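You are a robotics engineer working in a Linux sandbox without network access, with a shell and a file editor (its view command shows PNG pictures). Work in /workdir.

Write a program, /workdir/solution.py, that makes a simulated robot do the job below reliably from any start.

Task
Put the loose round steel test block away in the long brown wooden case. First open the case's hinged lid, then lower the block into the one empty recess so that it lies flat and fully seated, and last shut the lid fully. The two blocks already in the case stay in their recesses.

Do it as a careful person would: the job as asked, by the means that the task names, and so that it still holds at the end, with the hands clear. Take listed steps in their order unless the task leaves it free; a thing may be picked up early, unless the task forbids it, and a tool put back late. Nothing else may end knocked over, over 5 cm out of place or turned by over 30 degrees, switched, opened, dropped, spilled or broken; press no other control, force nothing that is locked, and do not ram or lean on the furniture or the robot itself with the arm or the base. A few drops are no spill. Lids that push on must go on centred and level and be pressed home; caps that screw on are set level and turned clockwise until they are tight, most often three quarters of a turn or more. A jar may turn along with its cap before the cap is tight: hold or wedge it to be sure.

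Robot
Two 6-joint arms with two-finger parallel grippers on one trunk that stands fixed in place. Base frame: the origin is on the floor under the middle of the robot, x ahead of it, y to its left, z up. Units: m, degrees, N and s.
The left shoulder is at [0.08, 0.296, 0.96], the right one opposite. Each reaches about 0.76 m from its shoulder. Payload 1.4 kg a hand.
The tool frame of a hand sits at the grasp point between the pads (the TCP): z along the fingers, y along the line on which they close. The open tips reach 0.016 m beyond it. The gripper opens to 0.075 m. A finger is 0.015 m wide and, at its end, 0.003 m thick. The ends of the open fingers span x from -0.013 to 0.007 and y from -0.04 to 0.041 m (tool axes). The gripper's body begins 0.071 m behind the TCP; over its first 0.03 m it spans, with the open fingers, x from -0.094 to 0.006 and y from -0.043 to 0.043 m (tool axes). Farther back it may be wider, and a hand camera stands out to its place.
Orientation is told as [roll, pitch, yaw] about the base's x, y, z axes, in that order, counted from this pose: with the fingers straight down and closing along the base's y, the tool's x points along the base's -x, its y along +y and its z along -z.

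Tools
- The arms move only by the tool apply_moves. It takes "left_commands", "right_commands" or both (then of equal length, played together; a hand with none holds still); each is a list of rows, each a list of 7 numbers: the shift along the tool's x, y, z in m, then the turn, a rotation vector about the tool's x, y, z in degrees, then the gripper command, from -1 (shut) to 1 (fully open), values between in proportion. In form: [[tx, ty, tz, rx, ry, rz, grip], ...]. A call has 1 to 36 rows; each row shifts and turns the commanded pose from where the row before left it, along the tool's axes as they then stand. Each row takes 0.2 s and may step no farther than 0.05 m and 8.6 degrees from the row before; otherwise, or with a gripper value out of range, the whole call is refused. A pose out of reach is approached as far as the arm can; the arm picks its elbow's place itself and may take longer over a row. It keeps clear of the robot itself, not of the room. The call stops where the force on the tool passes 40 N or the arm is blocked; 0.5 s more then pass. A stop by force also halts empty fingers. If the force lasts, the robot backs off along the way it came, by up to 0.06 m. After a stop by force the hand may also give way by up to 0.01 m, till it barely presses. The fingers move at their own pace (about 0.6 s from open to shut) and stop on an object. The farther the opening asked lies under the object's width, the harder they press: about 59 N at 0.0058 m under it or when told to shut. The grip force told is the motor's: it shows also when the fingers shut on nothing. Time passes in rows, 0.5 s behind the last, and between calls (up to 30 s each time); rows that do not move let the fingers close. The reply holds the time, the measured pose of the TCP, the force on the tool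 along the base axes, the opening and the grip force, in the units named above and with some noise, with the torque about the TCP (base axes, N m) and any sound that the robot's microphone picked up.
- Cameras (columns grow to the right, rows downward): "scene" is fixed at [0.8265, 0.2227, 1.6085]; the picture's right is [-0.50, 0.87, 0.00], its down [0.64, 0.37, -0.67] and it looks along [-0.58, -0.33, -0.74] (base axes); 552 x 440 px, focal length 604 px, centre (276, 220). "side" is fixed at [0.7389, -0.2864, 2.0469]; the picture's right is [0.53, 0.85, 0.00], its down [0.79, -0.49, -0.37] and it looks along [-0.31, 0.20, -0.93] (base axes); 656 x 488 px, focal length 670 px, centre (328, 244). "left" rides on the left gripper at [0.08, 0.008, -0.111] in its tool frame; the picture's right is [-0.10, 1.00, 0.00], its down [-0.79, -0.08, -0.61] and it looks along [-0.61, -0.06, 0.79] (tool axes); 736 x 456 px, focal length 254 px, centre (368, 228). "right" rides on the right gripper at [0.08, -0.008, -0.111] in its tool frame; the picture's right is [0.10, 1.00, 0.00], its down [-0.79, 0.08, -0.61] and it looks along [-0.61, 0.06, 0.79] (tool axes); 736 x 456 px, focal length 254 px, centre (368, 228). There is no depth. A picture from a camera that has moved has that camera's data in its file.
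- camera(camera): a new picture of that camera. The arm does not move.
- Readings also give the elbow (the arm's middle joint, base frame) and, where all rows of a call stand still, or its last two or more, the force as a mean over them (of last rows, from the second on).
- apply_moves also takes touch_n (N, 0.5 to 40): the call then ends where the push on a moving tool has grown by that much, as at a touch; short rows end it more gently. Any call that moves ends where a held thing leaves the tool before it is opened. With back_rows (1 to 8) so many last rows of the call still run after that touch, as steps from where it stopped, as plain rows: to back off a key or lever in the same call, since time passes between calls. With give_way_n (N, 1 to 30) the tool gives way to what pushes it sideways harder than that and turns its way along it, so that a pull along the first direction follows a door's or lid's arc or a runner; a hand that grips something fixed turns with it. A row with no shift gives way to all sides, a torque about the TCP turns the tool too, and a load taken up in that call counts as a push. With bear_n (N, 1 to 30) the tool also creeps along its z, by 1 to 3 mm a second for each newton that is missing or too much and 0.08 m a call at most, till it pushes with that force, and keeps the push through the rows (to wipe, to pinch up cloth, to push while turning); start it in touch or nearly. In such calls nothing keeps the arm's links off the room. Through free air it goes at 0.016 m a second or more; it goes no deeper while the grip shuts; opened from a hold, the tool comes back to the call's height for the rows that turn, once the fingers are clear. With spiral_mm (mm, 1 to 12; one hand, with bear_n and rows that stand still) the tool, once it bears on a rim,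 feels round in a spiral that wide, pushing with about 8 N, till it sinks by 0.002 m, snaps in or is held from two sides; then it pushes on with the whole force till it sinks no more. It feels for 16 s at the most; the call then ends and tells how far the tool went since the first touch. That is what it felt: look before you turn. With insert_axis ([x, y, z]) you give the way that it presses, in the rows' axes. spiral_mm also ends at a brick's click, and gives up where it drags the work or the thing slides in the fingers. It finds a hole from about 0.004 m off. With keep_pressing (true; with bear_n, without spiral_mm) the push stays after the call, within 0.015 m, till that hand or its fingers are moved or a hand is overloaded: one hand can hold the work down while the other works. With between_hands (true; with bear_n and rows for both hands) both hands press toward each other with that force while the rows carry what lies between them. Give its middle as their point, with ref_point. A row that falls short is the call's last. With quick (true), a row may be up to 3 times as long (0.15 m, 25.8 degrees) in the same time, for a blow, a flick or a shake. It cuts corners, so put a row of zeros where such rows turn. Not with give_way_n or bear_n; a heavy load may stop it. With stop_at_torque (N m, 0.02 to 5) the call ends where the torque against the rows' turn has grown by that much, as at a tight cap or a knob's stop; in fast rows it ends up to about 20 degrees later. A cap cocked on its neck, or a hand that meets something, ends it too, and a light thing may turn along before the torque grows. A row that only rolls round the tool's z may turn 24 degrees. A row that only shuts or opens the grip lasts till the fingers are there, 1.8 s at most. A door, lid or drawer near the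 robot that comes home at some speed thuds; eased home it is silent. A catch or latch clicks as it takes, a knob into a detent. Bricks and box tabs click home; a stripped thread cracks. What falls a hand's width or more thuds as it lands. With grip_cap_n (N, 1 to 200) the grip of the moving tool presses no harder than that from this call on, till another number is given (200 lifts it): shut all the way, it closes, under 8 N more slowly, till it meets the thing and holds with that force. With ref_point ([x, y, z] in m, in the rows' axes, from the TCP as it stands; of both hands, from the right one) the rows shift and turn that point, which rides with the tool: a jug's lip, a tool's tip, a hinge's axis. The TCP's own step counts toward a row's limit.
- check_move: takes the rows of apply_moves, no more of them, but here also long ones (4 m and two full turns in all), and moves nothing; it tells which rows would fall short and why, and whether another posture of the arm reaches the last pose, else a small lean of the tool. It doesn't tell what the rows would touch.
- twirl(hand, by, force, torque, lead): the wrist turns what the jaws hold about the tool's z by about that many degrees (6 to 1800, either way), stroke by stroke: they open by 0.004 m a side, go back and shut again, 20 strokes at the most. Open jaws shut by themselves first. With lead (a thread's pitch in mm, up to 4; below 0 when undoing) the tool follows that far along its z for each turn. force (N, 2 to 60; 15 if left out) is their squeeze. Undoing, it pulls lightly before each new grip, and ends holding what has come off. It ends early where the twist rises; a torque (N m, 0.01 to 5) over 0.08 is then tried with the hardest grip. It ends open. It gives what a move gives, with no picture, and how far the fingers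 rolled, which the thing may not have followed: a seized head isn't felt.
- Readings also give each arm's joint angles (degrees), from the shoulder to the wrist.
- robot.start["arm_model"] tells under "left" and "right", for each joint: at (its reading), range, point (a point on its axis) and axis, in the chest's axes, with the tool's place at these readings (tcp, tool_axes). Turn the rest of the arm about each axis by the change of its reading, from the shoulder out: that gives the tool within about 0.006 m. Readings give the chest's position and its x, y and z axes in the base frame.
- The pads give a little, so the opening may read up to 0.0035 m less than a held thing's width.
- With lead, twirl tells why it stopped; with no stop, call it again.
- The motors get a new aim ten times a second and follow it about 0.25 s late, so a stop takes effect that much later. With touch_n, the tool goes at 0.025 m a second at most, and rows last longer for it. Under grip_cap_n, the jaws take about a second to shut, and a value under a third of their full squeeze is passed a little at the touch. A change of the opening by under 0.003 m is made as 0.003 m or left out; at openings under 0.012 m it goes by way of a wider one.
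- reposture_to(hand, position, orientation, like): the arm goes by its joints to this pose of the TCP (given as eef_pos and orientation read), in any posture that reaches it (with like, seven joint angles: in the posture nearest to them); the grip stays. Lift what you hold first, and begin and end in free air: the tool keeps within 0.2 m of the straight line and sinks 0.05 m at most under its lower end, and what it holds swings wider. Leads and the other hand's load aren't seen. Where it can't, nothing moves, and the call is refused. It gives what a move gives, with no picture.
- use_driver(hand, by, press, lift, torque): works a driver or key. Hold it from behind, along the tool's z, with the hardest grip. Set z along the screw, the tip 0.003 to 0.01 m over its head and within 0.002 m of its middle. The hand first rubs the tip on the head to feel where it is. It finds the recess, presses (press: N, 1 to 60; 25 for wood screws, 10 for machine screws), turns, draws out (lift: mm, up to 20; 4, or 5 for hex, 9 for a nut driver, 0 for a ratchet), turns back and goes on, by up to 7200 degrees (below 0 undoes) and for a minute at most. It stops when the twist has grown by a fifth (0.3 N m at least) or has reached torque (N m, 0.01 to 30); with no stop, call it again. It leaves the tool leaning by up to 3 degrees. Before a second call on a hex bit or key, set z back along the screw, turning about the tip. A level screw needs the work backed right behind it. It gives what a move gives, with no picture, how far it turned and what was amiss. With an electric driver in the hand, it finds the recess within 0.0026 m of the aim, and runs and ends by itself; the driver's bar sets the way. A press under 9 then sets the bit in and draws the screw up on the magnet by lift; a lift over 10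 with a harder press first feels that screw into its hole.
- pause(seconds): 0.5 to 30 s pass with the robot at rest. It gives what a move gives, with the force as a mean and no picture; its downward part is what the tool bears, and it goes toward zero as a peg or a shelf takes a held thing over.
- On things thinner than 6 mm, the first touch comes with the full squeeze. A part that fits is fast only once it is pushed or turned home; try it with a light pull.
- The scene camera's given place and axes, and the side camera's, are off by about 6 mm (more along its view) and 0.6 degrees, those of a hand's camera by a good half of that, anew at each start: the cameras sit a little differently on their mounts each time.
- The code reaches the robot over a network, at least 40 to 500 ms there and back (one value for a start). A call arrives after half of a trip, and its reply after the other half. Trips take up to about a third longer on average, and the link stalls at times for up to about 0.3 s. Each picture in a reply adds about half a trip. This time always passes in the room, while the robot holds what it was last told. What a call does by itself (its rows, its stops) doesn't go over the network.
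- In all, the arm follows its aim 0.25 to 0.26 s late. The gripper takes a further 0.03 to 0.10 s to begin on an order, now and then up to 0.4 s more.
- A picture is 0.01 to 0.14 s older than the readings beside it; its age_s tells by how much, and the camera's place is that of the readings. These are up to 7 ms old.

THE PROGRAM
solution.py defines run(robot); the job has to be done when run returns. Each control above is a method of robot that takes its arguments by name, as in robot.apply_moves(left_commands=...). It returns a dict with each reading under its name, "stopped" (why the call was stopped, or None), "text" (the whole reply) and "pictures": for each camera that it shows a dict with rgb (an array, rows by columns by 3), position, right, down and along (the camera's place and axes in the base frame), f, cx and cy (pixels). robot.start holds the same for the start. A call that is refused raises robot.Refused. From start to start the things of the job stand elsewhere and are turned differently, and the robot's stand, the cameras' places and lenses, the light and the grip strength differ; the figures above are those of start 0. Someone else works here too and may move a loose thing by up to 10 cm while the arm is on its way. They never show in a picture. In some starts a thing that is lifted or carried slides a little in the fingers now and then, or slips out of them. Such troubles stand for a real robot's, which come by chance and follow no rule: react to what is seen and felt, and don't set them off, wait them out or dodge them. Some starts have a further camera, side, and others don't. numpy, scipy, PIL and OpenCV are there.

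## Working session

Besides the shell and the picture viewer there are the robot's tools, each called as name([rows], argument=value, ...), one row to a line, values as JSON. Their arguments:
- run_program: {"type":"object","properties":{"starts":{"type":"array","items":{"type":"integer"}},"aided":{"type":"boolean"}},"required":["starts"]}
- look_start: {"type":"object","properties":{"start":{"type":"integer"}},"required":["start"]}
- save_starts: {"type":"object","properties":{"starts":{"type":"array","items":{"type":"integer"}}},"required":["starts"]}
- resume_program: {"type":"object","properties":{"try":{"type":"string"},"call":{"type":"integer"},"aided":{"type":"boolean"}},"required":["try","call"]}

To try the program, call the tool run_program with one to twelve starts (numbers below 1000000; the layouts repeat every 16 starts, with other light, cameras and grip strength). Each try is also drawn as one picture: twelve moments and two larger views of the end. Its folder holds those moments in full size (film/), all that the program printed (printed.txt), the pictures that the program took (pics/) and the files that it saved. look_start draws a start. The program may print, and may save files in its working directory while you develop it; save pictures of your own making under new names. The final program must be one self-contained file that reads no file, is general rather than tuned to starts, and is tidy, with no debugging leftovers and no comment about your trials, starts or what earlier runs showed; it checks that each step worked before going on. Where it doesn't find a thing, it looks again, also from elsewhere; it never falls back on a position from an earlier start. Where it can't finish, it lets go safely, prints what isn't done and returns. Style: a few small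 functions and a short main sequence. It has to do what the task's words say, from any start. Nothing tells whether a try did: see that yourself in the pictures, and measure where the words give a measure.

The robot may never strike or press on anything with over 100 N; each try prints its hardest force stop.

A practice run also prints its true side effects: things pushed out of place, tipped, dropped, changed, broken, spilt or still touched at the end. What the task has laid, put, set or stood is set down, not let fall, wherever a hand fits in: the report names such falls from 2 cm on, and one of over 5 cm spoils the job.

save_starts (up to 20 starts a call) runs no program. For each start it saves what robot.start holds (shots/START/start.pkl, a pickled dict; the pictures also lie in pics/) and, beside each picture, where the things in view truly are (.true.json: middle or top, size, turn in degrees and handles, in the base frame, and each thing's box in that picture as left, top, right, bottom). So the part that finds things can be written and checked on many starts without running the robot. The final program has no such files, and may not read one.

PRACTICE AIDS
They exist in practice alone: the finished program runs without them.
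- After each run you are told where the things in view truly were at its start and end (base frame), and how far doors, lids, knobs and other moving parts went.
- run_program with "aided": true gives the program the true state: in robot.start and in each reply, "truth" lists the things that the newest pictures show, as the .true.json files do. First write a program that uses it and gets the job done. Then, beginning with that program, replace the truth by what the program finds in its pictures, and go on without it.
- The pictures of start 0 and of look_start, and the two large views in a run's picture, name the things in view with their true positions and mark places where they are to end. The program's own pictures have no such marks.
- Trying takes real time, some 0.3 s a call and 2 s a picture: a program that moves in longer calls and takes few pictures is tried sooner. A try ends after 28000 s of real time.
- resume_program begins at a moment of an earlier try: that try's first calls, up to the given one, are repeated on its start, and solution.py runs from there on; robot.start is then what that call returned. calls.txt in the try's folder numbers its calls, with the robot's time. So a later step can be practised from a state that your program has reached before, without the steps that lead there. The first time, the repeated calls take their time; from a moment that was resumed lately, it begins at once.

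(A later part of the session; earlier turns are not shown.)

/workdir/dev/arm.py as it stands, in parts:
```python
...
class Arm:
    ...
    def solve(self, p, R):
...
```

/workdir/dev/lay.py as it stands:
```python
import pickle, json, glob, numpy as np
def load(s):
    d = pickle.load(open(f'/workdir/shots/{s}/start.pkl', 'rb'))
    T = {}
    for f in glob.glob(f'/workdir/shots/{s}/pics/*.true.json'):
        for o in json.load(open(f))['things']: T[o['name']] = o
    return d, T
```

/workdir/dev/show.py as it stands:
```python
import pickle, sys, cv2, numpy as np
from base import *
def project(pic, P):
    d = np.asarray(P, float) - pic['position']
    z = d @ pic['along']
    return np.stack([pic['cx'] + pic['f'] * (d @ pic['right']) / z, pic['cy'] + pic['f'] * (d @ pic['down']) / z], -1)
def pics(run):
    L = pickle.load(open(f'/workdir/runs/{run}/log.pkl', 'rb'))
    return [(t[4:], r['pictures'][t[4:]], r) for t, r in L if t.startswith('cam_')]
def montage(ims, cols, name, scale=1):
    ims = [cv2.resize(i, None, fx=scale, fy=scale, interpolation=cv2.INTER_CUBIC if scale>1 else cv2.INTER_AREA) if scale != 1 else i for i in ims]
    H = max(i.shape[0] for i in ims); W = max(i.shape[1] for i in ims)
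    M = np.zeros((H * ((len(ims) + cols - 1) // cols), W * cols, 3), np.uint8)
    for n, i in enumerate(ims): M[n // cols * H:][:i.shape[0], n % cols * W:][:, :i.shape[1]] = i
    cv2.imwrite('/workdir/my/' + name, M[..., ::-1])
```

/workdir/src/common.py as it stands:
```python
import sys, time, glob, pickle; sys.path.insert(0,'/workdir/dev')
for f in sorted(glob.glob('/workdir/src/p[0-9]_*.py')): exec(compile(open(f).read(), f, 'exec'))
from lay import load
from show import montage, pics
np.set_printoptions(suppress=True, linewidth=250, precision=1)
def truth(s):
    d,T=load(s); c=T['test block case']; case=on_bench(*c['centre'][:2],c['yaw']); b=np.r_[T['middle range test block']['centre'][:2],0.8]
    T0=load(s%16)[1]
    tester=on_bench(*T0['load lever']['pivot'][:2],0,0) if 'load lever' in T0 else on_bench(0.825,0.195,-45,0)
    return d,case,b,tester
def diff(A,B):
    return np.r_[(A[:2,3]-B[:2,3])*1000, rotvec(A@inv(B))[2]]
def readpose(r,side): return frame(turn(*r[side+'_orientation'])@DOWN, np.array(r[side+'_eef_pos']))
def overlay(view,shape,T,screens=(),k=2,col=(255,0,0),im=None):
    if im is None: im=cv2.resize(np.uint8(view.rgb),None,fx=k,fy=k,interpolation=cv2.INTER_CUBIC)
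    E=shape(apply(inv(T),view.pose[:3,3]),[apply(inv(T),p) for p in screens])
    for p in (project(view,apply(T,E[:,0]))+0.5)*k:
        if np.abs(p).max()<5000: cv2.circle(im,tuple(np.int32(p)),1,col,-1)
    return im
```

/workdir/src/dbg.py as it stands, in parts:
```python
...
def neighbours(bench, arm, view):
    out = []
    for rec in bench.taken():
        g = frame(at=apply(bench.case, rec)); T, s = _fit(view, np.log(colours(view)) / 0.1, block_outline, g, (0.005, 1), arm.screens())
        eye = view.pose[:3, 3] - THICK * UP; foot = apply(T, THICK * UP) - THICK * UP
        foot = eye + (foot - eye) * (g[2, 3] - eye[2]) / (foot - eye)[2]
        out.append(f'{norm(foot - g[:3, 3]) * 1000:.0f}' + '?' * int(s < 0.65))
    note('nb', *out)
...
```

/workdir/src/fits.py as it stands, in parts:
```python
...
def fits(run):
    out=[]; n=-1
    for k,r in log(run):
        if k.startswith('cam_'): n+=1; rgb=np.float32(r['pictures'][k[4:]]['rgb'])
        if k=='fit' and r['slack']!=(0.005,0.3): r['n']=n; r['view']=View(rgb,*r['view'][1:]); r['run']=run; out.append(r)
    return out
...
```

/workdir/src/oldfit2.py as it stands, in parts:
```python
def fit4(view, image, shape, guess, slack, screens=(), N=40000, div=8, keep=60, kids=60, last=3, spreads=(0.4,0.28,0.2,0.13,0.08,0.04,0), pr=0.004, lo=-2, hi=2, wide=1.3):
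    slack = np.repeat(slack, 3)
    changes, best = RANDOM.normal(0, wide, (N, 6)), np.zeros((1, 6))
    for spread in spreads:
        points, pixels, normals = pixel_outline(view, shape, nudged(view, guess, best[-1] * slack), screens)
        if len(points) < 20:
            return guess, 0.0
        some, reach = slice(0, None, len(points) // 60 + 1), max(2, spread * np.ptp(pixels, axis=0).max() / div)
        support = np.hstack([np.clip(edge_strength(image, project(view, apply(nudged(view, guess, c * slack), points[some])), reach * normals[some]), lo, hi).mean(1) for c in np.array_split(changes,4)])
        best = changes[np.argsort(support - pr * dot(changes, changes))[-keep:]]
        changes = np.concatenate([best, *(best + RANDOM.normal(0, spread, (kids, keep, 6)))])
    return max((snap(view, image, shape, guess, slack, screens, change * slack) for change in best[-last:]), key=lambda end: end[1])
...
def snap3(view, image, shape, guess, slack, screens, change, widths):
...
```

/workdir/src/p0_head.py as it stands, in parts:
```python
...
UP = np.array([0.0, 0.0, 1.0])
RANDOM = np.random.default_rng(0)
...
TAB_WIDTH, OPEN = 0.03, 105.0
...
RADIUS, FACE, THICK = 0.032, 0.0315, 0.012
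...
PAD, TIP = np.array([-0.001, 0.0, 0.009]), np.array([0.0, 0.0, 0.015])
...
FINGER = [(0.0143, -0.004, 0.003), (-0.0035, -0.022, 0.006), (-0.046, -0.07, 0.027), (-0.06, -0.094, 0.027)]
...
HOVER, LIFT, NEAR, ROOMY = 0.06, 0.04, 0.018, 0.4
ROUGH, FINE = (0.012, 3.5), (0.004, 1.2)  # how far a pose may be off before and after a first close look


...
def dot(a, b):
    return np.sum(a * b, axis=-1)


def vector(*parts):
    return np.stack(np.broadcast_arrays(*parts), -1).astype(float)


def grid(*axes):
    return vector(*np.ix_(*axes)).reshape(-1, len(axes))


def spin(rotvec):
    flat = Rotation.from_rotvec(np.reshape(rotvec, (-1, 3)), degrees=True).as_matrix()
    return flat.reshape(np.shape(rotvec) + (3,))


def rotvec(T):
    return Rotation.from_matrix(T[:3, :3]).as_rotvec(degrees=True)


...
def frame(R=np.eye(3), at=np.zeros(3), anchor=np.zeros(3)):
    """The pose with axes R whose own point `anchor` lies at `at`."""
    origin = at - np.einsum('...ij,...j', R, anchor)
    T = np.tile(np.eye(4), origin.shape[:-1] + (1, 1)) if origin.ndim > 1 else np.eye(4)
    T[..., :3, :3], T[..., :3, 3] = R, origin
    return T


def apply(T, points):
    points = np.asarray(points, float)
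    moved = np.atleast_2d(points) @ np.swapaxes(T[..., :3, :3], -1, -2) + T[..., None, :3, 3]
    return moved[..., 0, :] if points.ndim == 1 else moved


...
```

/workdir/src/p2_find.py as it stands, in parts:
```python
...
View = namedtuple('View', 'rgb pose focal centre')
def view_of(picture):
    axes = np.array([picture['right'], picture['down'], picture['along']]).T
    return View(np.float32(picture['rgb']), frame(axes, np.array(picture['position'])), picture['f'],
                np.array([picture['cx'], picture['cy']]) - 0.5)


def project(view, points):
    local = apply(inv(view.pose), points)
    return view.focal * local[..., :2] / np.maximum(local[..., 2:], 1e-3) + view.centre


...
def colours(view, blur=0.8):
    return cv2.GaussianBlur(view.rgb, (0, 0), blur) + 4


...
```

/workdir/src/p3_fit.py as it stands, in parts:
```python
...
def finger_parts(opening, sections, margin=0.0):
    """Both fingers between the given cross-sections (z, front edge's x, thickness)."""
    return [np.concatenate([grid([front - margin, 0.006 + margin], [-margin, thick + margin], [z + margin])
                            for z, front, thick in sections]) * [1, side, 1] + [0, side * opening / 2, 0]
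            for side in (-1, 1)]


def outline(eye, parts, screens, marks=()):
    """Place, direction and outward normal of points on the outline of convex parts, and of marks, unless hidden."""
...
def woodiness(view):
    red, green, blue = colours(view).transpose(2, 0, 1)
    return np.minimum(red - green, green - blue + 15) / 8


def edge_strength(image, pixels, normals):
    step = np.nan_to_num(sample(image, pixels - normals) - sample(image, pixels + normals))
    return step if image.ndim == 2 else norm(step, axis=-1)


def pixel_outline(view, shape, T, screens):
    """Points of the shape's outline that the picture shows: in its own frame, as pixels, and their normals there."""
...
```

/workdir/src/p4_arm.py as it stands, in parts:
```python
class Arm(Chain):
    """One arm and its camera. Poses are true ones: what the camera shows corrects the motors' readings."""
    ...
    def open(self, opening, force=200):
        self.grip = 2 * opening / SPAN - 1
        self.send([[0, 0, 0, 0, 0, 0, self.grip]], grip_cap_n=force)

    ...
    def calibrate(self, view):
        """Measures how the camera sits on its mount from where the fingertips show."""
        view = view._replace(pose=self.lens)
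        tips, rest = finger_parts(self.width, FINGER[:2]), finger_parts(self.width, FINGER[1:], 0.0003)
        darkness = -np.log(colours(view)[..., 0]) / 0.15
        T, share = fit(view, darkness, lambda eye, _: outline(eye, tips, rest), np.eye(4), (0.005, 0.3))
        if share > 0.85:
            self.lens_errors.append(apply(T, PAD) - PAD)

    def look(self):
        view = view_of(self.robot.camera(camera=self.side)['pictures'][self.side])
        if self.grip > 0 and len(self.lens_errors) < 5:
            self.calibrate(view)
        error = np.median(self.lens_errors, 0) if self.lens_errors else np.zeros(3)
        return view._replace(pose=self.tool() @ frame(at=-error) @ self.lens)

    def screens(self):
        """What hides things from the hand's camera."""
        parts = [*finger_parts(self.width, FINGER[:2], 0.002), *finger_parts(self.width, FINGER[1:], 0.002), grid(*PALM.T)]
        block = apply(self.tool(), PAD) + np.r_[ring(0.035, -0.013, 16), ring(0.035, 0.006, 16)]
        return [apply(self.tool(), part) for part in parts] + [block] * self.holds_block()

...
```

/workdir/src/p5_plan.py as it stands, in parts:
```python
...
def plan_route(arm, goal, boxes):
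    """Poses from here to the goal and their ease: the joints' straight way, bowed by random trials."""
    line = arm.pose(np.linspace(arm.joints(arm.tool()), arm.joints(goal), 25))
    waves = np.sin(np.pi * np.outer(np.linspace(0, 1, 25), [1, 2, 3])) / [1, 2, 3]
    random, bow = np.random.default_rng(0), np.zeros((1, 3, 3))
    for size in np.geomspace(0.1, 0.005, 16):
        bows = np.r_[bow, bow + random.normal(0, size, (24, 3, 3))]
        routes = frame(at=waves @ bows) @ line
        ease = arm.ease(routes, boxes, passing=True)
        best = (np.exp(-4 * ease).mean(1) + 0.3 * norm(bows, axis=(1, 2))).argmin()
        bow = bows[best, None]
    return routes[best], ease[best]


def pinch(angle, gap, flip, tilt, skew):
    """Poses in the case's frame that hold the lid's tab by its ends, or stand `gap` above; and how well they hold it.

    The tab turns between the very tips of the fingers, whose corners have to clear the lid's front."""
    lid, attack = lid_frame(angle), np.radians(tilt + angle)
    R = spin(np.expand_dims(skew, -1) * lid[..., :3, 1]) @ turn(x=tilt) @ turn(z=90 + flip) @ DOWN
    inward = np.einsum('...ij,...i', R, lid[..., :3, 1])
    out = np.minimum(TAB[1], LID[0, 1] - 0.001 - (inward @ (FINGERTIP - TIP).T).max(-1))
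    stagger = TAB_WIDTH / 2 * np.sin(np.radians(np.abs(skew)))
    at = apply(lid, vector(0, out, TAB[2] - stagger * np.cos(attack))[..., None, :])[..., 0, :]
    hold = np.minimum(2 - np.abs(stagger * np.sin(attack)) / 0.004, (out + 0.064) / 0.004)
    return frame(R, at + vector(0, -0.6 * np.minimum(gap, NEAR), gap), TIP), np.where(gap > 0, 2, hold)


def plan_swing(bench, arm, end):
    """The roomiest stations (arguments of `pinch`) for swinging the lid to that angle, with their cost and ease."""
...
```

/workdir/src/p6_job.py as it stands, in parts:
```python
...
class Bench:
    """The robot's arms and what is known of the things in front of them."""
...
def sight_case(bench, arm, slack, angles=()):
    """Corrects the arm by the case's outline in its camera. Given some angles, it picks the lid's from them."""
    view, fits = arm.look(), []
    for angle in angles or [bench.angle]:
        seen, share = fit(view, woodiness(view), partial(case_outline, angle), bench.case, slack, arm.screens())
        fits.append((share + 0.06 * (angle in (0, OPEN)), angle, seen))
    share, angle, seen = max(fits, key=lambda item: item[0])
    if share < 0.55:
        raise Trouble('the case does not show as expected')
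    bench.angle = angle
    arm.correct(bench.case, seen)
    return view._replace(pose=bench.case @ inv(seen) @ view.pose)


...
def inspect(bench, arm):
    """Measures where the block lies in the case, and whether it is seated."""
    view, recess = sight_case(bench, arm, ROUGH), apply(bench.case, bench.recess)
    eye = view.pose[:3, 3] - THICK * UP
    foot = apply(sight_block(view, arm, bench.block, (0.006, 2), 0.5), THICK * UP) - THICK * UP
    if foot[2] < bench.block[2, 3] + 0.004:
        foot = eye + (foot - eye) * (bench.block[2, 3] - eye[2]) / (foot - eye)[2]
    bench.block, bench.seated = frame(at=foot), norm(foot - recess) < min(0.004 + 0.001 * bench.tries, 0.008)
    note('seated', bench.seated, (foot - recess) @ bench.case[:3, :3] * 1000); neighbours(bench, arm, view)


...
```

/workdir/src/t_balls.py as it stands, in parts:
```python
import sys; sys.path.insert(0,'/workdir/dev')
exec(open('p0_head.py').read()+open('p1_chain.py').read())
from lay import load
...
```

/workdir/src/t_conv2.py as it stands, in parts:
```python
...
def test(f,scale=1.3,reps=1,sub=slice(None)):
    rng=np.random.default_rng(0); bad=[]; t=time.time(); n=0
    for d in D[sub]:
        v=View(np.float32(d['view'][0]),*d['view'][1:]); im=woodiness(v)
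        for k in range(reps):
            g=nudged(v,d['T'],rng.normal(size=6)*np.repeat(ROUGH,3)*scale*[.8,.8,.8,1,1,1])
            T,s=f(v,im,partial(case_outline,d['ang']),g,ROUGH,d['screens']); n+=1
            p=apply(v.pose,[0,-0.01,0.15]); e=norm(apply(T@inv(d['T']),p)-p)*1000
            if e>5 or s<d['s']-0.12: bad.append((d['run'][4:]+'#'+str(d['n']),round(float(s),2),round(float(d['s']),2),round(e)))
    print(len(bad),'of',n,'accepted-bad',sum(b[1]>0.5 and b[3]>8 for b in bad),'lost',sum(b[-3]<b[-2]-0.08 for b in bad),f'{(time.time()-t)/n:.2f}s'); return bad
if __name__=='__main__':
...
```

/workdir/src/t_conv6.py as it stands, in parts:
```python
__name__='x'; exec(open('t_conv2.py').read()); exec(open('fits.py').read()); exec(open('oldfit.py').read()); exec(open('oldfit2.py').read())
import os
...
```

View /workdir/my/rep.png

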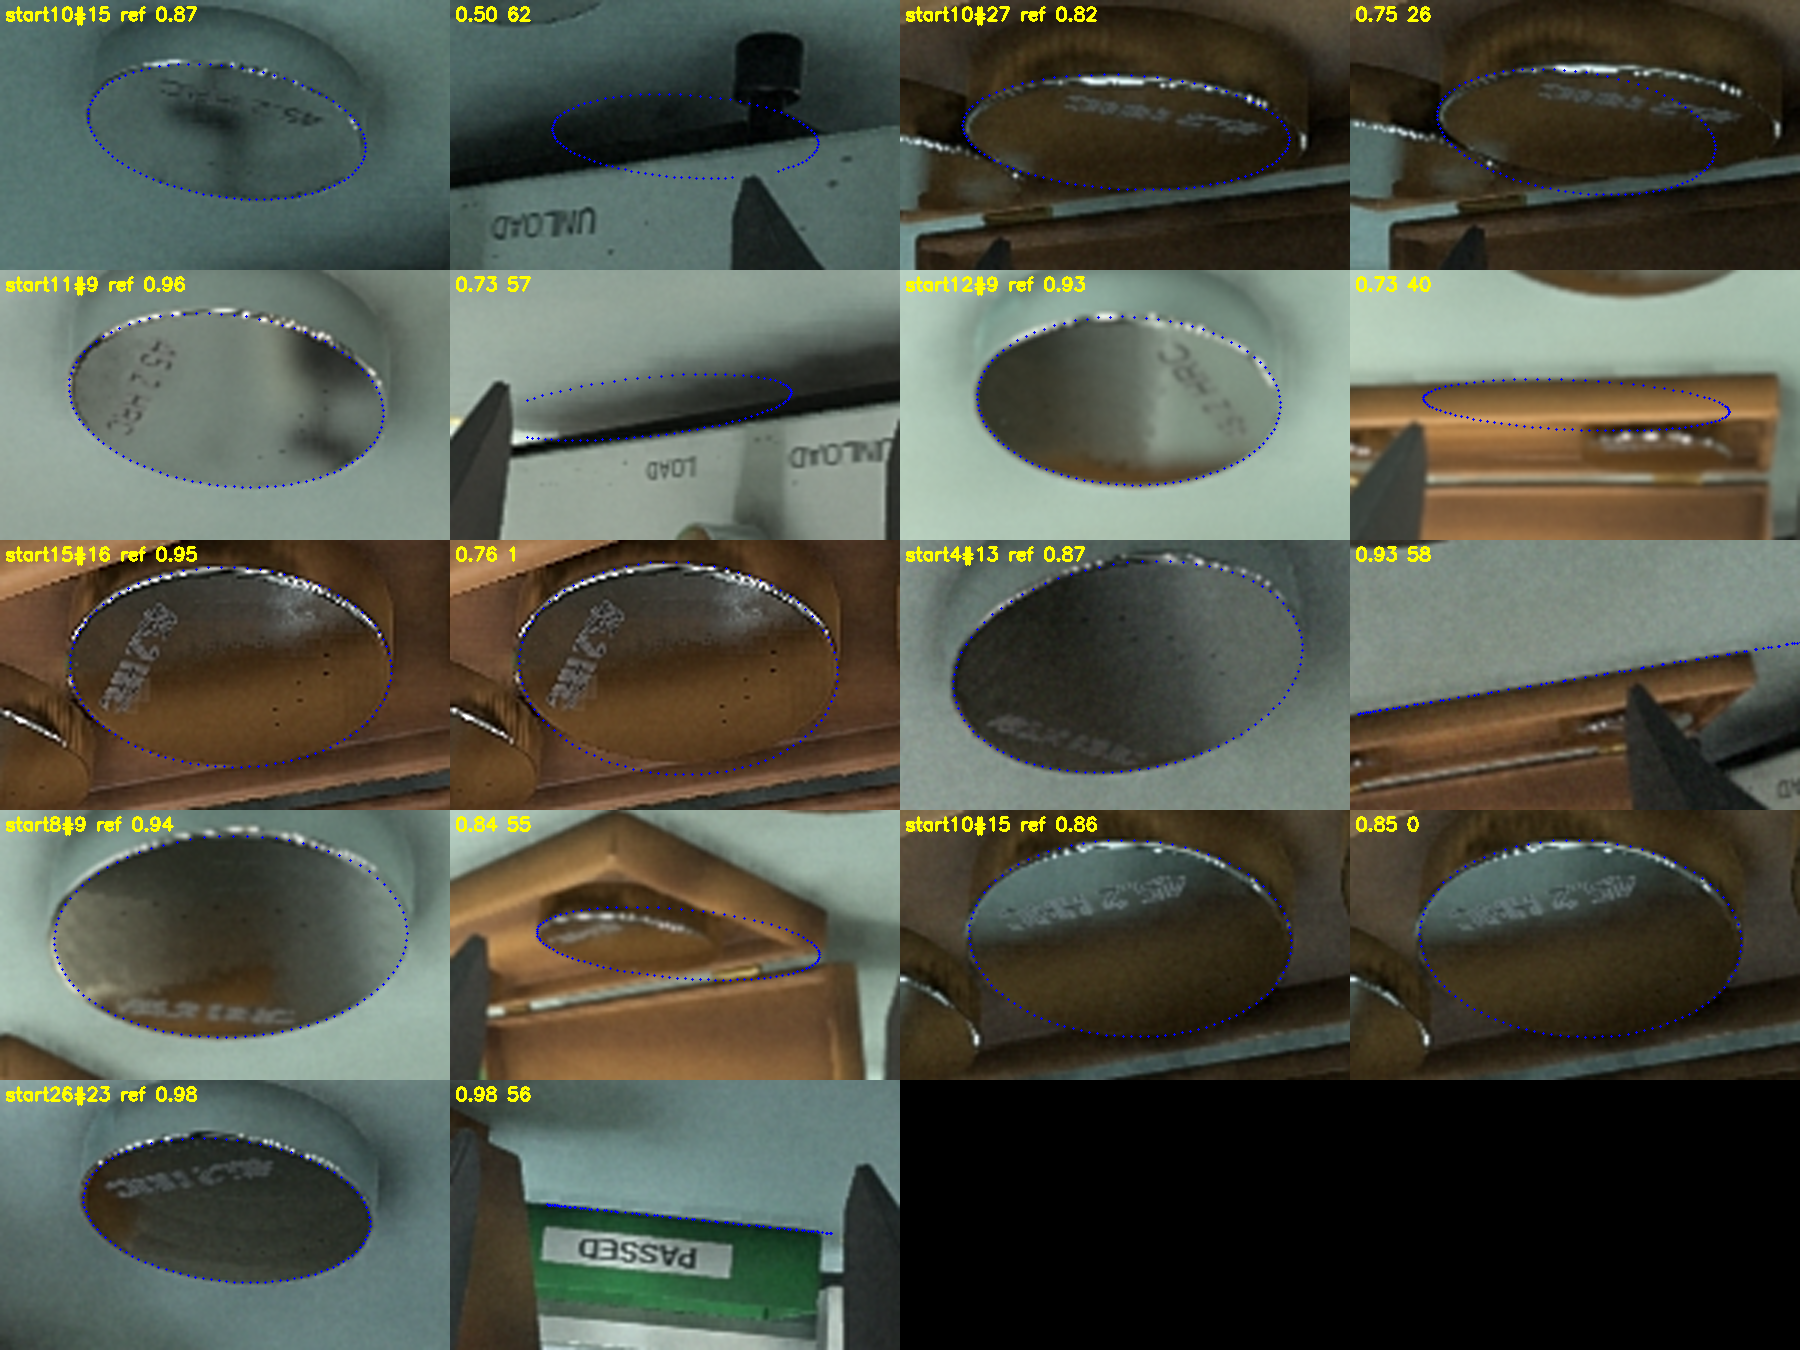

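```bash
cd /workdir/src; cat > t_stat.py <<'E'
exec(open('common.py').read())
D=sum([pickle.load(open(f,'rb')) for f in sorted(glob.glob('/workdir/my/conv*.pkl'))],[])
B=pickle.load(open('/workdir/my/blk.pkl','rb'))
for name,S in (('case',[d for d in D if d['s']>0.7]),('block',B)):
  for sl in (ROUGH,FINE,(0.006,2)):
    R=[]
    for d in S:
        if d['slack']!=sl: continue
        p=apply(d['view'][1],[0,0,0.14]); E=d['T']@inv(d['guess'])
        R.append(np.r_[(apply(E,p)-p)*1000,rotvec(E)])
    if R: R=np.array(R); print(name,sl,len(R),'mean',R.mean(0),'rms',np.sqrt((R**2).mean(0)),'max',np.abs(R).max(0))
E
python3 t_stat.py
```

```text
case (0.012, 3.5) 77 mean [ 0.2 -1.   0.2 -0.1  0.2 -0.1] rms [6.1 4.1 4.  1.1 1.8 2. ] max [22.4  9.9 18.6  2.8  5.1  9.3]
case (0.004, 1.2) 100 mean [ 0.1 -0.   0.3  0.1 -0.1  0. ] rms [1.3 1.8 2.1 0.4 0.3 0.5] max [ 6.2  6.  11.5  1.8  1.3  2.6]
block (0.012, 3.5) 27 mean [ 2.3  0.6 -0.2  0.3  0.7  0. ] rms [9.7 7.  5.1 1.9 1.8 0.1] max [25.8 20.7 12.5  3.2  4.5  0.1]
block (0.004, 1.2) 26 mean [-0.1 -0.6  0.6  0.  -0.1 -0. ] rms [1.4 1.6 1.  0.3 0.3 0. ] max [3.3 3.5 2.2 0.8 0.8 0.1]
block (0.006, 2) 7 mean [-1.5 -1.2 -0.5  0.1 -0.3 -0. ] rms [1.9 1.9 0.8 0.5 0.6 0. ] max [3.  2.9 1.4 1.  1.  0. ]
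```

```bash
cd /workdir/src; cat > t_conv8.py <<'E'
exec(open('common.py').read())
D=sum([pickle.load(open(f,'rb')) for f in sorted(glob.glob('/workdir/my/conv*.pkl'))],[]); D=[d for d in D if d['slack']==(0.012,3.5) and d['s']>0.65]
B=pickle.load(open('/workdir/my/blk.pkl','rb'))
def nudged(view, T, change):
    pivot = apply(view.pose, [0, 0, 0.14])
    return frame(spin(change[..., 3:]), pivot + change[..., :3], pivot) @ T
RO=np.array([.012,.012,.006,2.5,2.5,3.5])
exec(open('oldfit2.py').read().replace('np.repeat(slack, 3)','slack'))
def fit8(view, image, shape, guess, slack, screens=(), N=80, div=60, last=8, wide=1.1, w0=4, pr=0.01, G=29):
    points, pixels, normals = pixel_outline(view, shape, guess, screens)
    if len(points) < 20:
        return guess, 0.0
    some, sideways, starts = slice(0, None, len(points) // 70 + 1), np.linspace(-2.8, 2.8, G), []
    reach = max(2, np.ptp(pixels, axis=0).max() / div)
    for rest in RANDOM.normal(0, wide, (N, 4)):
        changes = grid(sideways, sideways, *rest[:,None])
        pixels = project(view, apply(nudged(view, guess, changes*slack), points[some]))
        support = np.clip(edge_strength(image, pixels, reach * normals[some]), -2, 3).mean(1) - pr*dot(changes,changes)
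        starts.append((support.max(), changes[support.argmax()]*slack))
    starts.sort(key=lambda start: start[0])
    return max((snap3(view, image, shape, guess, slack, screens, change, [*np.geomspace(w0*reach,3,5),3]) for _, change in starts[-last:]), key=lambda end: end[1])
def test(f,S,kind,reps,scale=1):
    rng=np.random.default_rng(0); bad=[]; t=time.time(); n=0
    for d in S:
        v=View(np.float32(d['view'][0]),*d['view'][1:]); im=woodiness(v) if kind=='case' else np.log(colours(v))/0.1
        sl=RO*d['slack'][0]/0.012; ref=d.get('s',d.get('share')); sh=partial(case_outline,d['ang']) if kind=='case' else block_outline
        for k in range(reps):
            g=nudged(v,d['T'],np.clip(rng.normal(size=6),-2.3,2.3)*sl*scale)
            T,s=f(v,im,sh,g,sl,d['screens']); n+=1
            p=apply(v.pose,[0,-0.01,0.15]) if kind=='case' else apply(d['T'],THICK*UP); e=norm(apply(T@inv(d['T']),p)-p)*1000
            if e>5 or s<ref-0.1: bad.append((d['run'][4:]+'#'+str(d['n']),round(float(s),2),round(float(ref),2),round(e)))
    print(' ',kind,len(bad),'of',n,'>8mm',sum(b[3]>8 for b in bad),'lost',sum(b[1]<b[2]-0.1 for b in bad),f'{(time.time()-t)/n:.2f}s')
    if 'V' in os.environ: print(bad)
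import os
for a in sys.argv[1:]:
    print(a); test(eval(a),B,'block',2); test(eval(a),D,'case',1)
E
export OMP_NUM_THREADS=1 OPENBLAS_NUM_THREADS=1; time (V=1 python3 t_conv8.py fit8 > o1.txt & V=1 python3 t_conv8.py "partial(fit7,wide=1.1)" >o2.txt; wait); cat o1.txt o2.txt
```

```text
fit8
  block 13 of 148 >8mm 3 lost 9 0.32s
[('start10#15', 0.77, 0.87, 20), ('start10#16', 0.75, 0.92, 3), ('start10#27', 0.88, 0.82, 9), ('start10#45', 0.76, 0.88, 1), ('start12#13', 0.73, 0.84, 2), ('start15#10', 0.71, 0.98, 6), ('start4#13', 0.77, 0.87, 1), ('start4#14', 0.85, 0.96, 1), ('start6#29', 0.88, 0.83, 5), ('start6#33', 0.76, 0.9, 7), ('start10#12', 0.73, 0.95, 3), ('start18#10', 0.76, 0.98, 21), ('start21#17', 0.79, 0.95, 5)]
  case 12 of 78 >8mm 5 lost 2 0.64s
[('start15#23', 0.96, 0.99, 18), ('start6#16', 0.7, 0.85, 1), ('start6#24', 0.76, 0.86, 0), ('start9#16', 0.97, 0.97, 7), ('start10#48', 0.87, 0.92, 5), ('start4#20', 0.83, 0.76, 10), ('start10#18', 0.9, 0.97, 7), ('start26#34', 0.99, 0.88, 10), ('start6#17', 0.76, 0.9, 0), ('start15#17', 0.9, 1.0, 26), ('start21#20', 1.0, 0.86, 8), ('start29#24', 0.99, 0.99, 12)]
partial(fit7,wide=1.1)
  block 13 of 148 >8mm 4 lost 10 0.38s
[('start10#15', 0.71, 0.87, 61), ('start10#15', 0.75, 0.87, 20), ('start10#16', 0.67, 0.92, 5), ('start10#27', 0.89, 0.82, 9), ('start10#27', 0.86, 0.82, 9), ('start10#34', 0.77, 0.94, 6), ('start10#45', 0.77, 0.88, 1), ('start15#10', 0.69, 0.98, 6), ('start4#13', 0.77, 0.87, 1), ('start6#33', 0.75, 0.9, 1), ('start8#17', 0.7, 0.83, 2), ('start10#12', 0.73, 0.95, 3), ('start21#17', 0.82, 0.95, 3)]
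  case 11 of 78 >8mm 3 lost 3 0.54s
[('start15#23', 1.0, 0.99, 8), ('start6#16', 0.71, 0.85, 1), ('start6#24', 0.75, 0.86, 0), ('start9#16', 0.97, 0.97, 7), ('start10#48', 0.87, 0.92, 6), ('start4#20', 0.83, 0.76, 10), ('start10#18', 0.9, 0.97, 6), ('start26#34', 0.99, 0.88, 10), ('start6#17', 0.75, 0.9, 0), ('start21#20', 1.0, 0.86, 8), ('start29#24', 0.99, 0.99, 12)]
real	1m39.645s
user	3m14.920s
sys	0m0.872s
```

```bash
cd /workdir/src; python3 - <<'E'
s=open('p3_fit.py').read()
i=s.index('def nudged(')
s=s[:i]+'''def nudged(view, T, change):
    """T shifted, and turned about a point near the fingertips."""
    pivot = apply(view.pose, [0, 0, 0.14])
    return frame(spin(change[..., 3:]), pivot + change[..., :3], pivot) @ T


def snap(view, image, shape, guess, slack, screens, change, reach):
    """Draws the outline of the nudged guess onto the nearest edges; returns the pose and the share found."""
    for width in [*np.geomspace(reach, 3, 5), 3]:
        points, pixels, normals = pixel_outline(view, shape, nudged(view, guess, change), screens)
        if len(points) < FEWEST:
            return guess, 0.0
        steps = np.arange(-width, width + 0.1, 0.5)
        strength = edge_strength(image, pixels[:, None] + steps[:, None] * normals[:, None], normals[:, None])
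        best = (strength * np.exp(-2 * (steps / width) ** 2)).argmax(1)[:, None]
        peak = np.take_along_axis(strength, best, 1)
        crest = np.maximum(strength - 0.6 * peak, 1e-9) * (np.abs(steps - steps[best]) <= 2)
        found = dot(pixels, normals) + crest @ steps / crest.sum(1)
        for _ in range(3):
            poses = nudged(view, guess, change + np.eye(7, 6, -1) * slack / 100)
            now, *nearby = dot(project(view, apply(poses, points)), normals)
            J = (nearby - now) * 100
            weight = (peak[:, 0] > 0.7) / (1 + (5 * (found - now) / width) ** 2) ** 2 / (0.5 * width) ** 2
            change = change + slack * np.linalg.solve(J * weight @ J.T + np.eye(6), J * weight @ (found - now) - change / slack)
    share = np.mean(np.clip(peak[:, 0] - 0.3, 0, 1) * (np.abs(found - now) < 1.3))
    return nudged(view, guess, change), share - 0.03 * max(norm(change / slack) - 3, 0) ** 2


def fit(view, image, shape, guess, slack, screens=()):
    """Moves a shape from the guessed pose till its outline lies on the image's edges.

    `slack` says how far the guess may be off along and about each axis. Returns the pose and the share of the outline found."""
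    points, pixels, normals = pixel_outline(view, shape, guess, screens)
    if len(points) < FEWEST:
        return guess, 0.0
    some, reach = slice(0, None, len(points) // 70 + 1), max(2, np.ptp(pixels, axis=0).max() / 60)
    across, starts = np.linspace(-2.8, 2.8, 29), []
    for others in RANDOM.normal(0, 1.1, (80, 4, 1)):
        changes = grid(across, across, *others)
        pixels = project(view, apply(nudged(view, guess, changes * slack), points[some]))
        support = np.clip(edge_strength(image, pixels, reach * normals[some]), -2, 3).mean(1) - 0.01 * dot(changes, changes)
        starts.append((support.max(), changes[support.argmax()] * slack))
    starts.sort(key=lambda start: start[0])
    ends = [snap(view, image, shape, guess, slack, screens, change, 4 * reach) for _, change in starts[-10:]]
    return max(ends, key=lambda end: end[1])
'''
open('p3_fit.py','w').write(s)
h=open('p0_head.py').read()
h=h.replace('''ROUGH, FINE = (0.012, 3.5), (0.004, 1.2)  # how far a pose may be off before and after a first close look
''','''FEWEST = 50  # points of an outline that have to show

# How far a pose may be off, along and about the base's axes, before and after a first close look.
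ROUGH = np.array([0.012, 0.012, 0.006, 2.5, 2.5, 3.5])
FINE = np.array([0.004, 0.004, 0.004, 1.2, 1.2, 1.2])
''')
open('p0_head.py','w').write(h)
a=open('p4_arm.py').read()
a=a.replace("np.eye(4), (0.005, 0.3))","np.eye(4), np.repeat([0.005, 0.3], 3))")
open('p4_arm.py','w').write(a)
j=open('p6_job.py').read()
j=j.replace("bench.block, (0.006, 2), 0.5)","bench.block, 1.5 * FINE, 0.5)")
open('p6_job.py','w').write(j)
d=open('dbg.py').read()
d=d.replace("g, (0.005, 1), arm","g, FINE, arm")
open('dbg.py','w').write(d)
p=open('p5_plan.py').read()
p=p.replace('''    return frame(R, at + vector(0, -0.6 * np.minimum(gap, NEAR), gap), TIP), np.where(gap > 0, 2, hold)
''','''    near = np.minimum(gap, NEAR)
    return frame(R, at + vector(0, -0.6 * near, near), TIP + vector(0, 0, gap - near)), np.where(gap > 0, 2, hold)
''').replace("or stand `gap` above;","or stand `gap` off;")
p=p.replace("    random, bow = np.random.default_rng(0), np.zeros((1, 3, 3))\n","    bow = np.zeros((1, 3, 3))\n").replace("random.normal(0, size","RANDOM.normal(0, size")
open('p5_plan.py','w').write(p)
E
sed -i "s/ and r\['slack'\]!=(0.005,0.3)//" fits.py
cat t_fing.py; cat t_sw.py
```

```text
exec(open('common.py').read())
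np.set_printoptions(precision=2)
def mount(v,w,FINGER):
    shape=lambda eye,sc: outline(eye,finger_parts(w,FINGER[:2]),finger_parts(w,FINGER[1:],0.0003))
    T,q=fit(v,-np.log(colours(v)[...,0])/0.15,shape,np.eye(4),(0.005,0.3))
    return np.r_[(apply(T,PAD)-PAD)@np.array([[.86,0,.5],[0,1,0],[-.5,0,.86]]).T*1000,q]
FINGER=[(0.016,-0.004,0.003),(-0.002,-0.022,0.006),(-0.046,-0.07,0.027),(-0.06,-0.094,0.027)]
if __name__=='__main__':
  out=[]
  for s in range(56):
    for side in ('left','right'):
      d=load(s)[0]; v=view_of(d['pictures'][side]); v=v._replace(pose=inv(readpose(d,side))@v.pose)
      out.append(mount(v,d[side+'_grip_width'],FINGER))
  out=np.array(out); g=out[out[:,3]>0.8]; print(len(g),g.mean(0),g.std(0),np.abs(g).max(0)); print(np.sort(out[:,3])[:30])
  for run in ('008_start1','008_start8','005_start7'):
    o=[]
    for name,p,r in pics(run):
      if name!='right': continue
      rd=r['reading']; v=view_of(p); v=v._replace(pose=inv(readpose(rd,name))@v.pose)
      o.append(np.r_[rd['right_grip_width']*1000,mount(v,rd['right_grip_width'],FINGER)])
    print(run); print(np.array(o).T)
exec(open('common.py').read())
class R: pass
f=lambda v:' '.join(str(int(round(x))) for x in v)
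for s in map(int,sys.argv[1:]):
    d,case,b,tester=truth(s); t=time.time(); r=R(); r.start=d
    W=Bench(r); W.case,W.tester=case,tester
    (c,st,e),arm=min(((plan_swing(a,case,W.boxes(a)),a) for a in W.arms),key=lambda p:p[0][0])
    print(s,arm.side[0],round(c,2),int(st[0,2]),'|',f(st[:,3]),'|',f(st[:,4]) if st[:,4].any() else '','|',f(e*10),round(time.time()-t))
```

```bash
cd /workdir/src; cat > t_fing.py <<'E'
exec(open('common.py').read())
np.set_printoptions(precision=2)
out=[]
for s in range(0,56):
    for side in ('left','right'):
        d=load(s)[0]; v=view_of(d['pictures'][side]); v=v._replace(pose=inv(readpose(d,side))@v.pose); w=d[side+'_grip_width']
        shape=lambda eye,sc: outline(eye,finger_parts(w,FINGER[:2]),finger_parts(w,FINGER[1:],0.0003))
        T,q=fit(v,-np.log(colours(v)[...,0])/0.15,shape,np.eye(4),np.repeat([0.005,0.3],3))
        out.append(np.r_[(apply(T,PAD)-PAD)*1000,q,len(pixel_outline(v,shape,T,[])[0])])
out=np.array(out); g=out[out[:,3]>0.85]; print(len(g),g.mean(0),g.std(0),np.abs(g).max(0)); print(np.sort(out[:,3])[:30], out[:,4].min())
E
cat > t_sw.py <<'E'
exec(open('common.py').read())
class R: pass
f=lambda v:' '.join(str(int(round(x))) for x in v)
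Arm.calibrate=lambda *a:None
for s in map(int,sys.argv[1:]):
    d,case,b,tester=truth(s); t=time.time(); r=R(); r.start=d
    W=Bench(r); W.case,W.tester,W.angle=case,tester,0.0
    (c,st,e),arm=min(((plan_swing(W,a,OPEN),a) for a in W.arms),key=lambda p:p[0][0])
    print(s,arm.side[0],round(c,2),round(e,2),int(st[0,2]),'|',f(st[:,3]),'|',f(st[:,4]) if st[:,4].any() else '')
E
export OMP_NUM_THREADS=1 OPENBLAS_NUM_THREADS=1; time (python3 t_fing.py > o1.txt & python3 t_sw.py $(seq 0 15) >o2.txt; wait); cat o1.txt o2.txt
```

```text
107 [-0.03 -0.11 -0.39  0.99 53.04] [3.   2.14 2.92 0.02 1.29] [ 8.66  4.83  6.59  1.   56.  ]
[0.   0.   0.42 0.58 0.83 0.87 0.92 0.93 0.93 0.93 0.94 0.94 0.94 0.94 0.94 0.94 0.95 0.96 0.96 0.96 0.96 0.98 0.98 0.98 0.98 0.98 0.98 0.98 0.98 0.98] 50.0
0 r 0.08 1.64 0 | 45 45 50 45 40 35 35 35 35 35 35 35 35 35 35 35 | 
1 r 0.29 0.85 0 | 45 45 45 45 45 45 45 45 45 50 50 50 50 50 55 55 | 
2 r 1.38 0.99 180 | -30 -25 -20 -20 -20 -20 -15 -15 -15 -15 -15 -15 -15 -15 -15 -15 | 
3 l 0.16 1.21 0 | 45 45 45 45 45 45 45 45 45 45 45 45 45 45 50 50 | 
4 l 0.18 1.48 0 | 45 45 45 45 45 45 45 45 45 45 50 50 50 50 55 55 | 
5 l 2.61 0.33 0 | 35 40 40 25 30 35 40 45 55 60 65 65 65 70 70 70 | 30 24 18 12 6 0 0 0 0 0 0 0 0 0 -6 -6
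6 r 0.45 1.11 0 | 45 45 45 45 45 50 50 55 60 60 60 60 60 60 65 65 | 
7 r 0.09 1.52 0 | 40 40 45 45 40 40 40 40 35 35 35 35 35 35 35 35 | 
8 r 0.3 1.23 0 | 45 45 45 45 45 45 45 45 50 50 55 55 55 55 60 60 | 
9 r 0.25 1.38 0 | 45 45 45 45 50 50 50 50 50 50 50 50 45 45 50 55 | -6 -6 0 0 0 0 0 0 0 0 0 0 0 0 6 6
10 r 2.93 0.56 0 | 10 15 20 15 15 15 10 0 -10 -20 -30 -40 -50 -55 -60 -70 | -18 -18 -12 -12 -12 -18 -18 -18 -18 -18 -18 -24 -24 -30 -30 -30
11 l 0.25 0.97 0 | 45 45 45 45 45 45 45 45 45 50 50 50 50 50 55 55 | 
12 r 0.22 1.07 0 | 45 45 45 45 45 45 45 45 45 50 50 50 50 50 55 55 | 
13 r 0.22 1.39 0 | 45 45 45 45 45 45 50 50 50 50 50 50 50 50 55 60 | 
14 l 0.53 1.11 0 | 55 50 45 50 55 60 65 65 65 65 65 60 60 55 60 65 | 0 0 0 0 0 0 0 0 0 0 0 0 0 -6 -6 -6
15 r 0.53 1.18 0 | 45 45 45 45 45 45 50 55 55 60 60 60 60 65 70 70 | 
real	0m39.396s
user	1m7.635s
sys	0m1.001s
```

```bash
cd /workdir/src; python3 - <<'E'
s=open('p3_fit.py').read()
s=s.replace('< FEWEST','< 20'); open('p3_fit.py','w').write(s)
h=open('p0_head.py').read()
h=h.replace("FEWEST = 50  # points of an outline that have to show\n",""); open('p0_head.py','w').write(h)
j=open('p6_job.py').read()
j=j.replace('''        seen, share = fit(view, woodiness(view), partial(case_outline, angle), bench.case, slack, arm.screens())
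        fits.append((share + 0.06 * (angle in (0, OPEN)), angle, seen))
''','''        shape = partial(case_outline, angle)
        seen, share = fit(view, woodiness(view), shape, bench.case, slack, arm.screens())
        in_view = min(len(pixel_outline(view, shape, seen, arm.screens())[0]) / 100, 1)
        fits.append((share * in_view + 0.06 * (angle in (0, OPEN)), angle, seen))
''')
open('p6_job.py','w').write(j)
E
python3 brief.py 021 S; python3 rep.py 021_start26 q 4 6 7 | grep -v "^brass\|plan_route" | head -70; cat t_track.py
```

```text
6(6): r0.91t45 | right 0.43 0.83 | left 8049.35 -0.48 | #10b0.71 | #10 T:the block does not show as | #17 True [-1.4 -2.6] nb 1 1 | right 0.43 0.83 | left 8049.35 -0.48 | ~
10(10): r0.92t40 | right 2.54 0.64 | left 2008.26 -0.48 | #7 T:LEFT | blk0.68 | #15 True [-3.4 -1.1] nb 2 2 | right 3.25 0.56 | left 2008.92 -0.48
15(15): r0.91t45 | right 0.58 1.05 | left 4026.7 -0.75 | #14 True [-0.1 -2.7] nb 1 0 | right 0.58 1.04 | left 4034.95 -0.92 | ~
18(2): l0.65t45 | right 1.37 0.99 | left 5091.59 -1.17 | #11 T:LEFT | #18 True [0.8 2.] nb 2 1 | right 1.37 0.99 | left 5074.21 -1.03 | ~
21(5): l0.91t45 | right 8051.66 -0.7 | left 2.99 0.25 | #10b0.53 | #10 T:the block does not show as | #17 True [ 1.7 -2.2] nb 1 1 | right 7155.68 -1.29 | left 2.86 0.27
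26(10): r0.92t40 | right 2.95 0.56 | left 2008.47 -0.48 | #6 T:the fingers missed the lid | right 2.9 0.67 | left 2008.44 -0.48 | lid 82.0 | #12 T:LEFT | right 2.63 0.92 | left 0.65 1.25 | #24 T:LEFT | #31 True [ 0.2 -2.8] nb 1 2 | right 2.99 0.56 | left 2008.34 -0.48 | ~
29(13): l0.53t45 relay | right 0.22 1.45 | left 2007.61 -0.35 | blk0.63 | l0.62t45 relay | #11b0.57 | #11 T:the block does not show as | #18 True [-1.1 -2.3] nb 1 1 | right 0.25 1.27 | left 2007.79 -0.35 | #21c0.22 | #21 T:the case does not show as  | right 0.25 1.27 | left 2007.79 -0.35 | #24c0.24 | #24 T:the case does not show as  | right 0.25 1.27 | left 2007.79 -0.35 | #27c0.28 | #27 T:the case does not show as  | right 0.25 1.27 | left 2007.79 -0.35 | #30c0.23 | #30 T:the case does not show as  | right 0.25 1.27 | left 2007.79 -0.35 | #33c0.30 | #33 T:the case does not show as  | right 0.25 1.27 | left 2007.79 -0.35 | #36c0.23 | #36 T:the case does not show as  | right 0.25 1.27 | left 2007.79 -0.35 | #39c0.25 | #39 T:the case does not show as  | right 0.25 1.27 | left 2007.79 -0.35 | #42c0.29 | #42 T:the case does not show as  | right 0.25 1.27 | left 2007.79 -0.35 | #45c0.26 | #45 T:the case does not show as 
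find_tester [537.3 235.2   1.1] 0.55
find_case [ 551.9 -107.5   24.2] 0.0 0.93
find_block [459.4  70.7   0. ] 0.89
plan_carry right 0.92 [ 551.9 -107.5  807. ] tilt 40
plan_swing right 2.95 0.56
plan_swing left 2008.47 -0.48
  grip 0.0499 0.1
 fit#4 case 1.00 n219 a0.0 [2.2 0.2 1.1] [1.3 0.  1.4]
 fit#5 case 0.92 n210 a0.0 [ 2.7 -2.   0.7] [ 0.1  0.1 -0.1]
 fit#6 case 0.84 n211 a0.0 [-0.8  2.5  0.2] [-0.   0.1  0.3]
  grip 0.0 2.2
TROUBLE the fingers missed the lid's tab
  grip 0.0504 0.1
find_case [ 554.2 -106.9   26.2] 0.0 0.93
find_block [449.5  66.5   0. ] 0.86
plan_carry right 0.91 [ 554.2 -106.9  807. ] tilt 45
plan_swing right 2.9 0.67
plan_swing left 2008.44 -0.48
  grip 0.0504 0.1
 fit#9 case 1.00 n201 a0.0 [2.  1.4 0.9] [1.4 0.1 0.2]
 fit#10 case 0.95 n193 a0.0 [0.6 0.5 0.8] [-0.1  0.2  0.2]
 fit#11 case 0.90 n204 a0.0 [-0.   0.7 -0.5] [0.1 0.2 0. ]
  grip 0.0296 15.0
   !! 110.4 stopped in row 31 (right hand): the held thing left the tool; the commanded pose is now the measured one ['stopped in row 31 (right hand): the held thing left the tool; the commanded pose is now the measured one']
  grip 0.0447 0.0
 fit#12 case 0.94 n282 a82.0 [-1.1 -0.5 -1.7] [-0.9 -0.2 -1.2]
lid 82.0
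TROUBLE stopped in row 31 (right hand): the held thing left the tool; the commanded pose is now the measured one
find_case [ 557.7 -110.8   25.5] 105.0 0.48
find_block [453.5  66.6   0. ] 0.88
find_case [ 557.5 -112.5   24.8] 105.0 0.48
find_block [449.3  74.5   0. ] 0.95
find_case [ 559.2 -110.8   26.2] 105.0 0.48
find_block [441.4  68.4   0. ] 0.93
plan_swing right 2.63 0.92
plan_swing left 0.65 1.25
  grip 0.0499 0.0
 fit#17 case 0.68 n435 a82.0 [ -7.8 -11.3   8.1] [-2.3 -3.7 -2.2]
 fit#18 case 0.90 n499 a82.0 [-0.2  5.3  3.8] [ 1.2 -0.4  1.6]
 fit#19 case 0.81 n446 a82.0 [ 0.9 -0.7 -0.7] [ 0.1 -0.2  0. ]
  grip 0.0299 15.3
  grip 0.0447 0.1
 fit#20 case 0.75 n418 a105.0 [ 2.4  0.4 -1. ] [1.  0.5 0.1]
lid 105.0
find_case [ 553.5 -102.5   26.2] 105.0 0.89
find_block [447.5  66.5   0. ] 0.86
plan_carry right 0.91 [ 553.5 -102.5  807. ] tilt 45
  grip 0.0746 0.1
 fit#23 block 0.98 n96 aNone [7.2 5.1 0.9] [1.6 0.4 0.1]
 fit#24 block 0.97 n96 aNone [ 1.3 -1.1  0.3] [-0.1 -0.  -0. ]
  grip 0.0629 57.2
   !! 243.1 stopped in row 1 (right hand): the held thing left the tool; the commanded pose is now the measured one ['stopped in row 1 (right hand): the held thing left the tool; the commanded pose is now the measured one']
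TROUBLE stopped in row 1 (right hand): the held thing left the tool; the commanded pose is now the measured one
  grip 0.0502 0.1
find_case [ 553.5 -102.5   26.2] 105.0 0.89
find_block [451.3  72.5   0. ] 0.92
plan_carry right 0.91 [ 553.5 -102.5  807. ] tilt 45
  grip 0.0749 0.1
 fit#27 block 1.00 n96 aNone [4.2 3.6 0.8] [1.7 0.2 0.1]
 fit#28 block 0.94 n96 aNone [ 1.  -1.6  2.1] [ 0.2  0.2 -0. ]
  grip 0.0624 57.0
 fit#29 case 0.81 n324 a105.0 [-2.5 -4.2 -0.4] [-0.  -0.7 -0.3]
 fit#30 case 0.80 n319 a105.0 [-0.7  2.8  1.1] [ 0.2 -0.1 -0. ]
  grip 0.0723 0.1
 fit#31 case 0.83 n450 a105.0 [ 0.4 -3.7 -1.8] [-0.1  0.5 -0.1]
 fit#31 block 0.89 n96 aNone [ 1.5 -2.1 -0.1] [ 0.5 -0.4 -0. ]
seated True [ 0.2 -2.8  0. ]
nb 1 2
find_case [ 553.5 -102.5   26.2] 105.0 0.76
plan_swing right 2.99 0.56
exec(open('common.py').read())
from rep import log
L=log(sys.argv[1]); side=sys.argv[2]; st=L[0][1]; ch=Chain(st,side)
aim=readpose(st,side); prev=None
np.set_printoptions(precision=2)
for k,r in L:
    if k!='apply_moves' or side+'_commands' not in r['args']: continue
    for row in r['args'][side+'_commands']: aim=aim@frame(spin(row[3:6]),np.array(row[:3]))
    rd=readpose(r,side)
    if r['stopped']: aim=rd
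    q=ch.joints(rd)
    print(r['time'],len(r['args'][side+'_commands']),'dq',q-(prev if prev is not None else q),'lag',ch.joints(aim)-q, np.round(r[side+'_ft_force']))
    prev=q
print(q)
```

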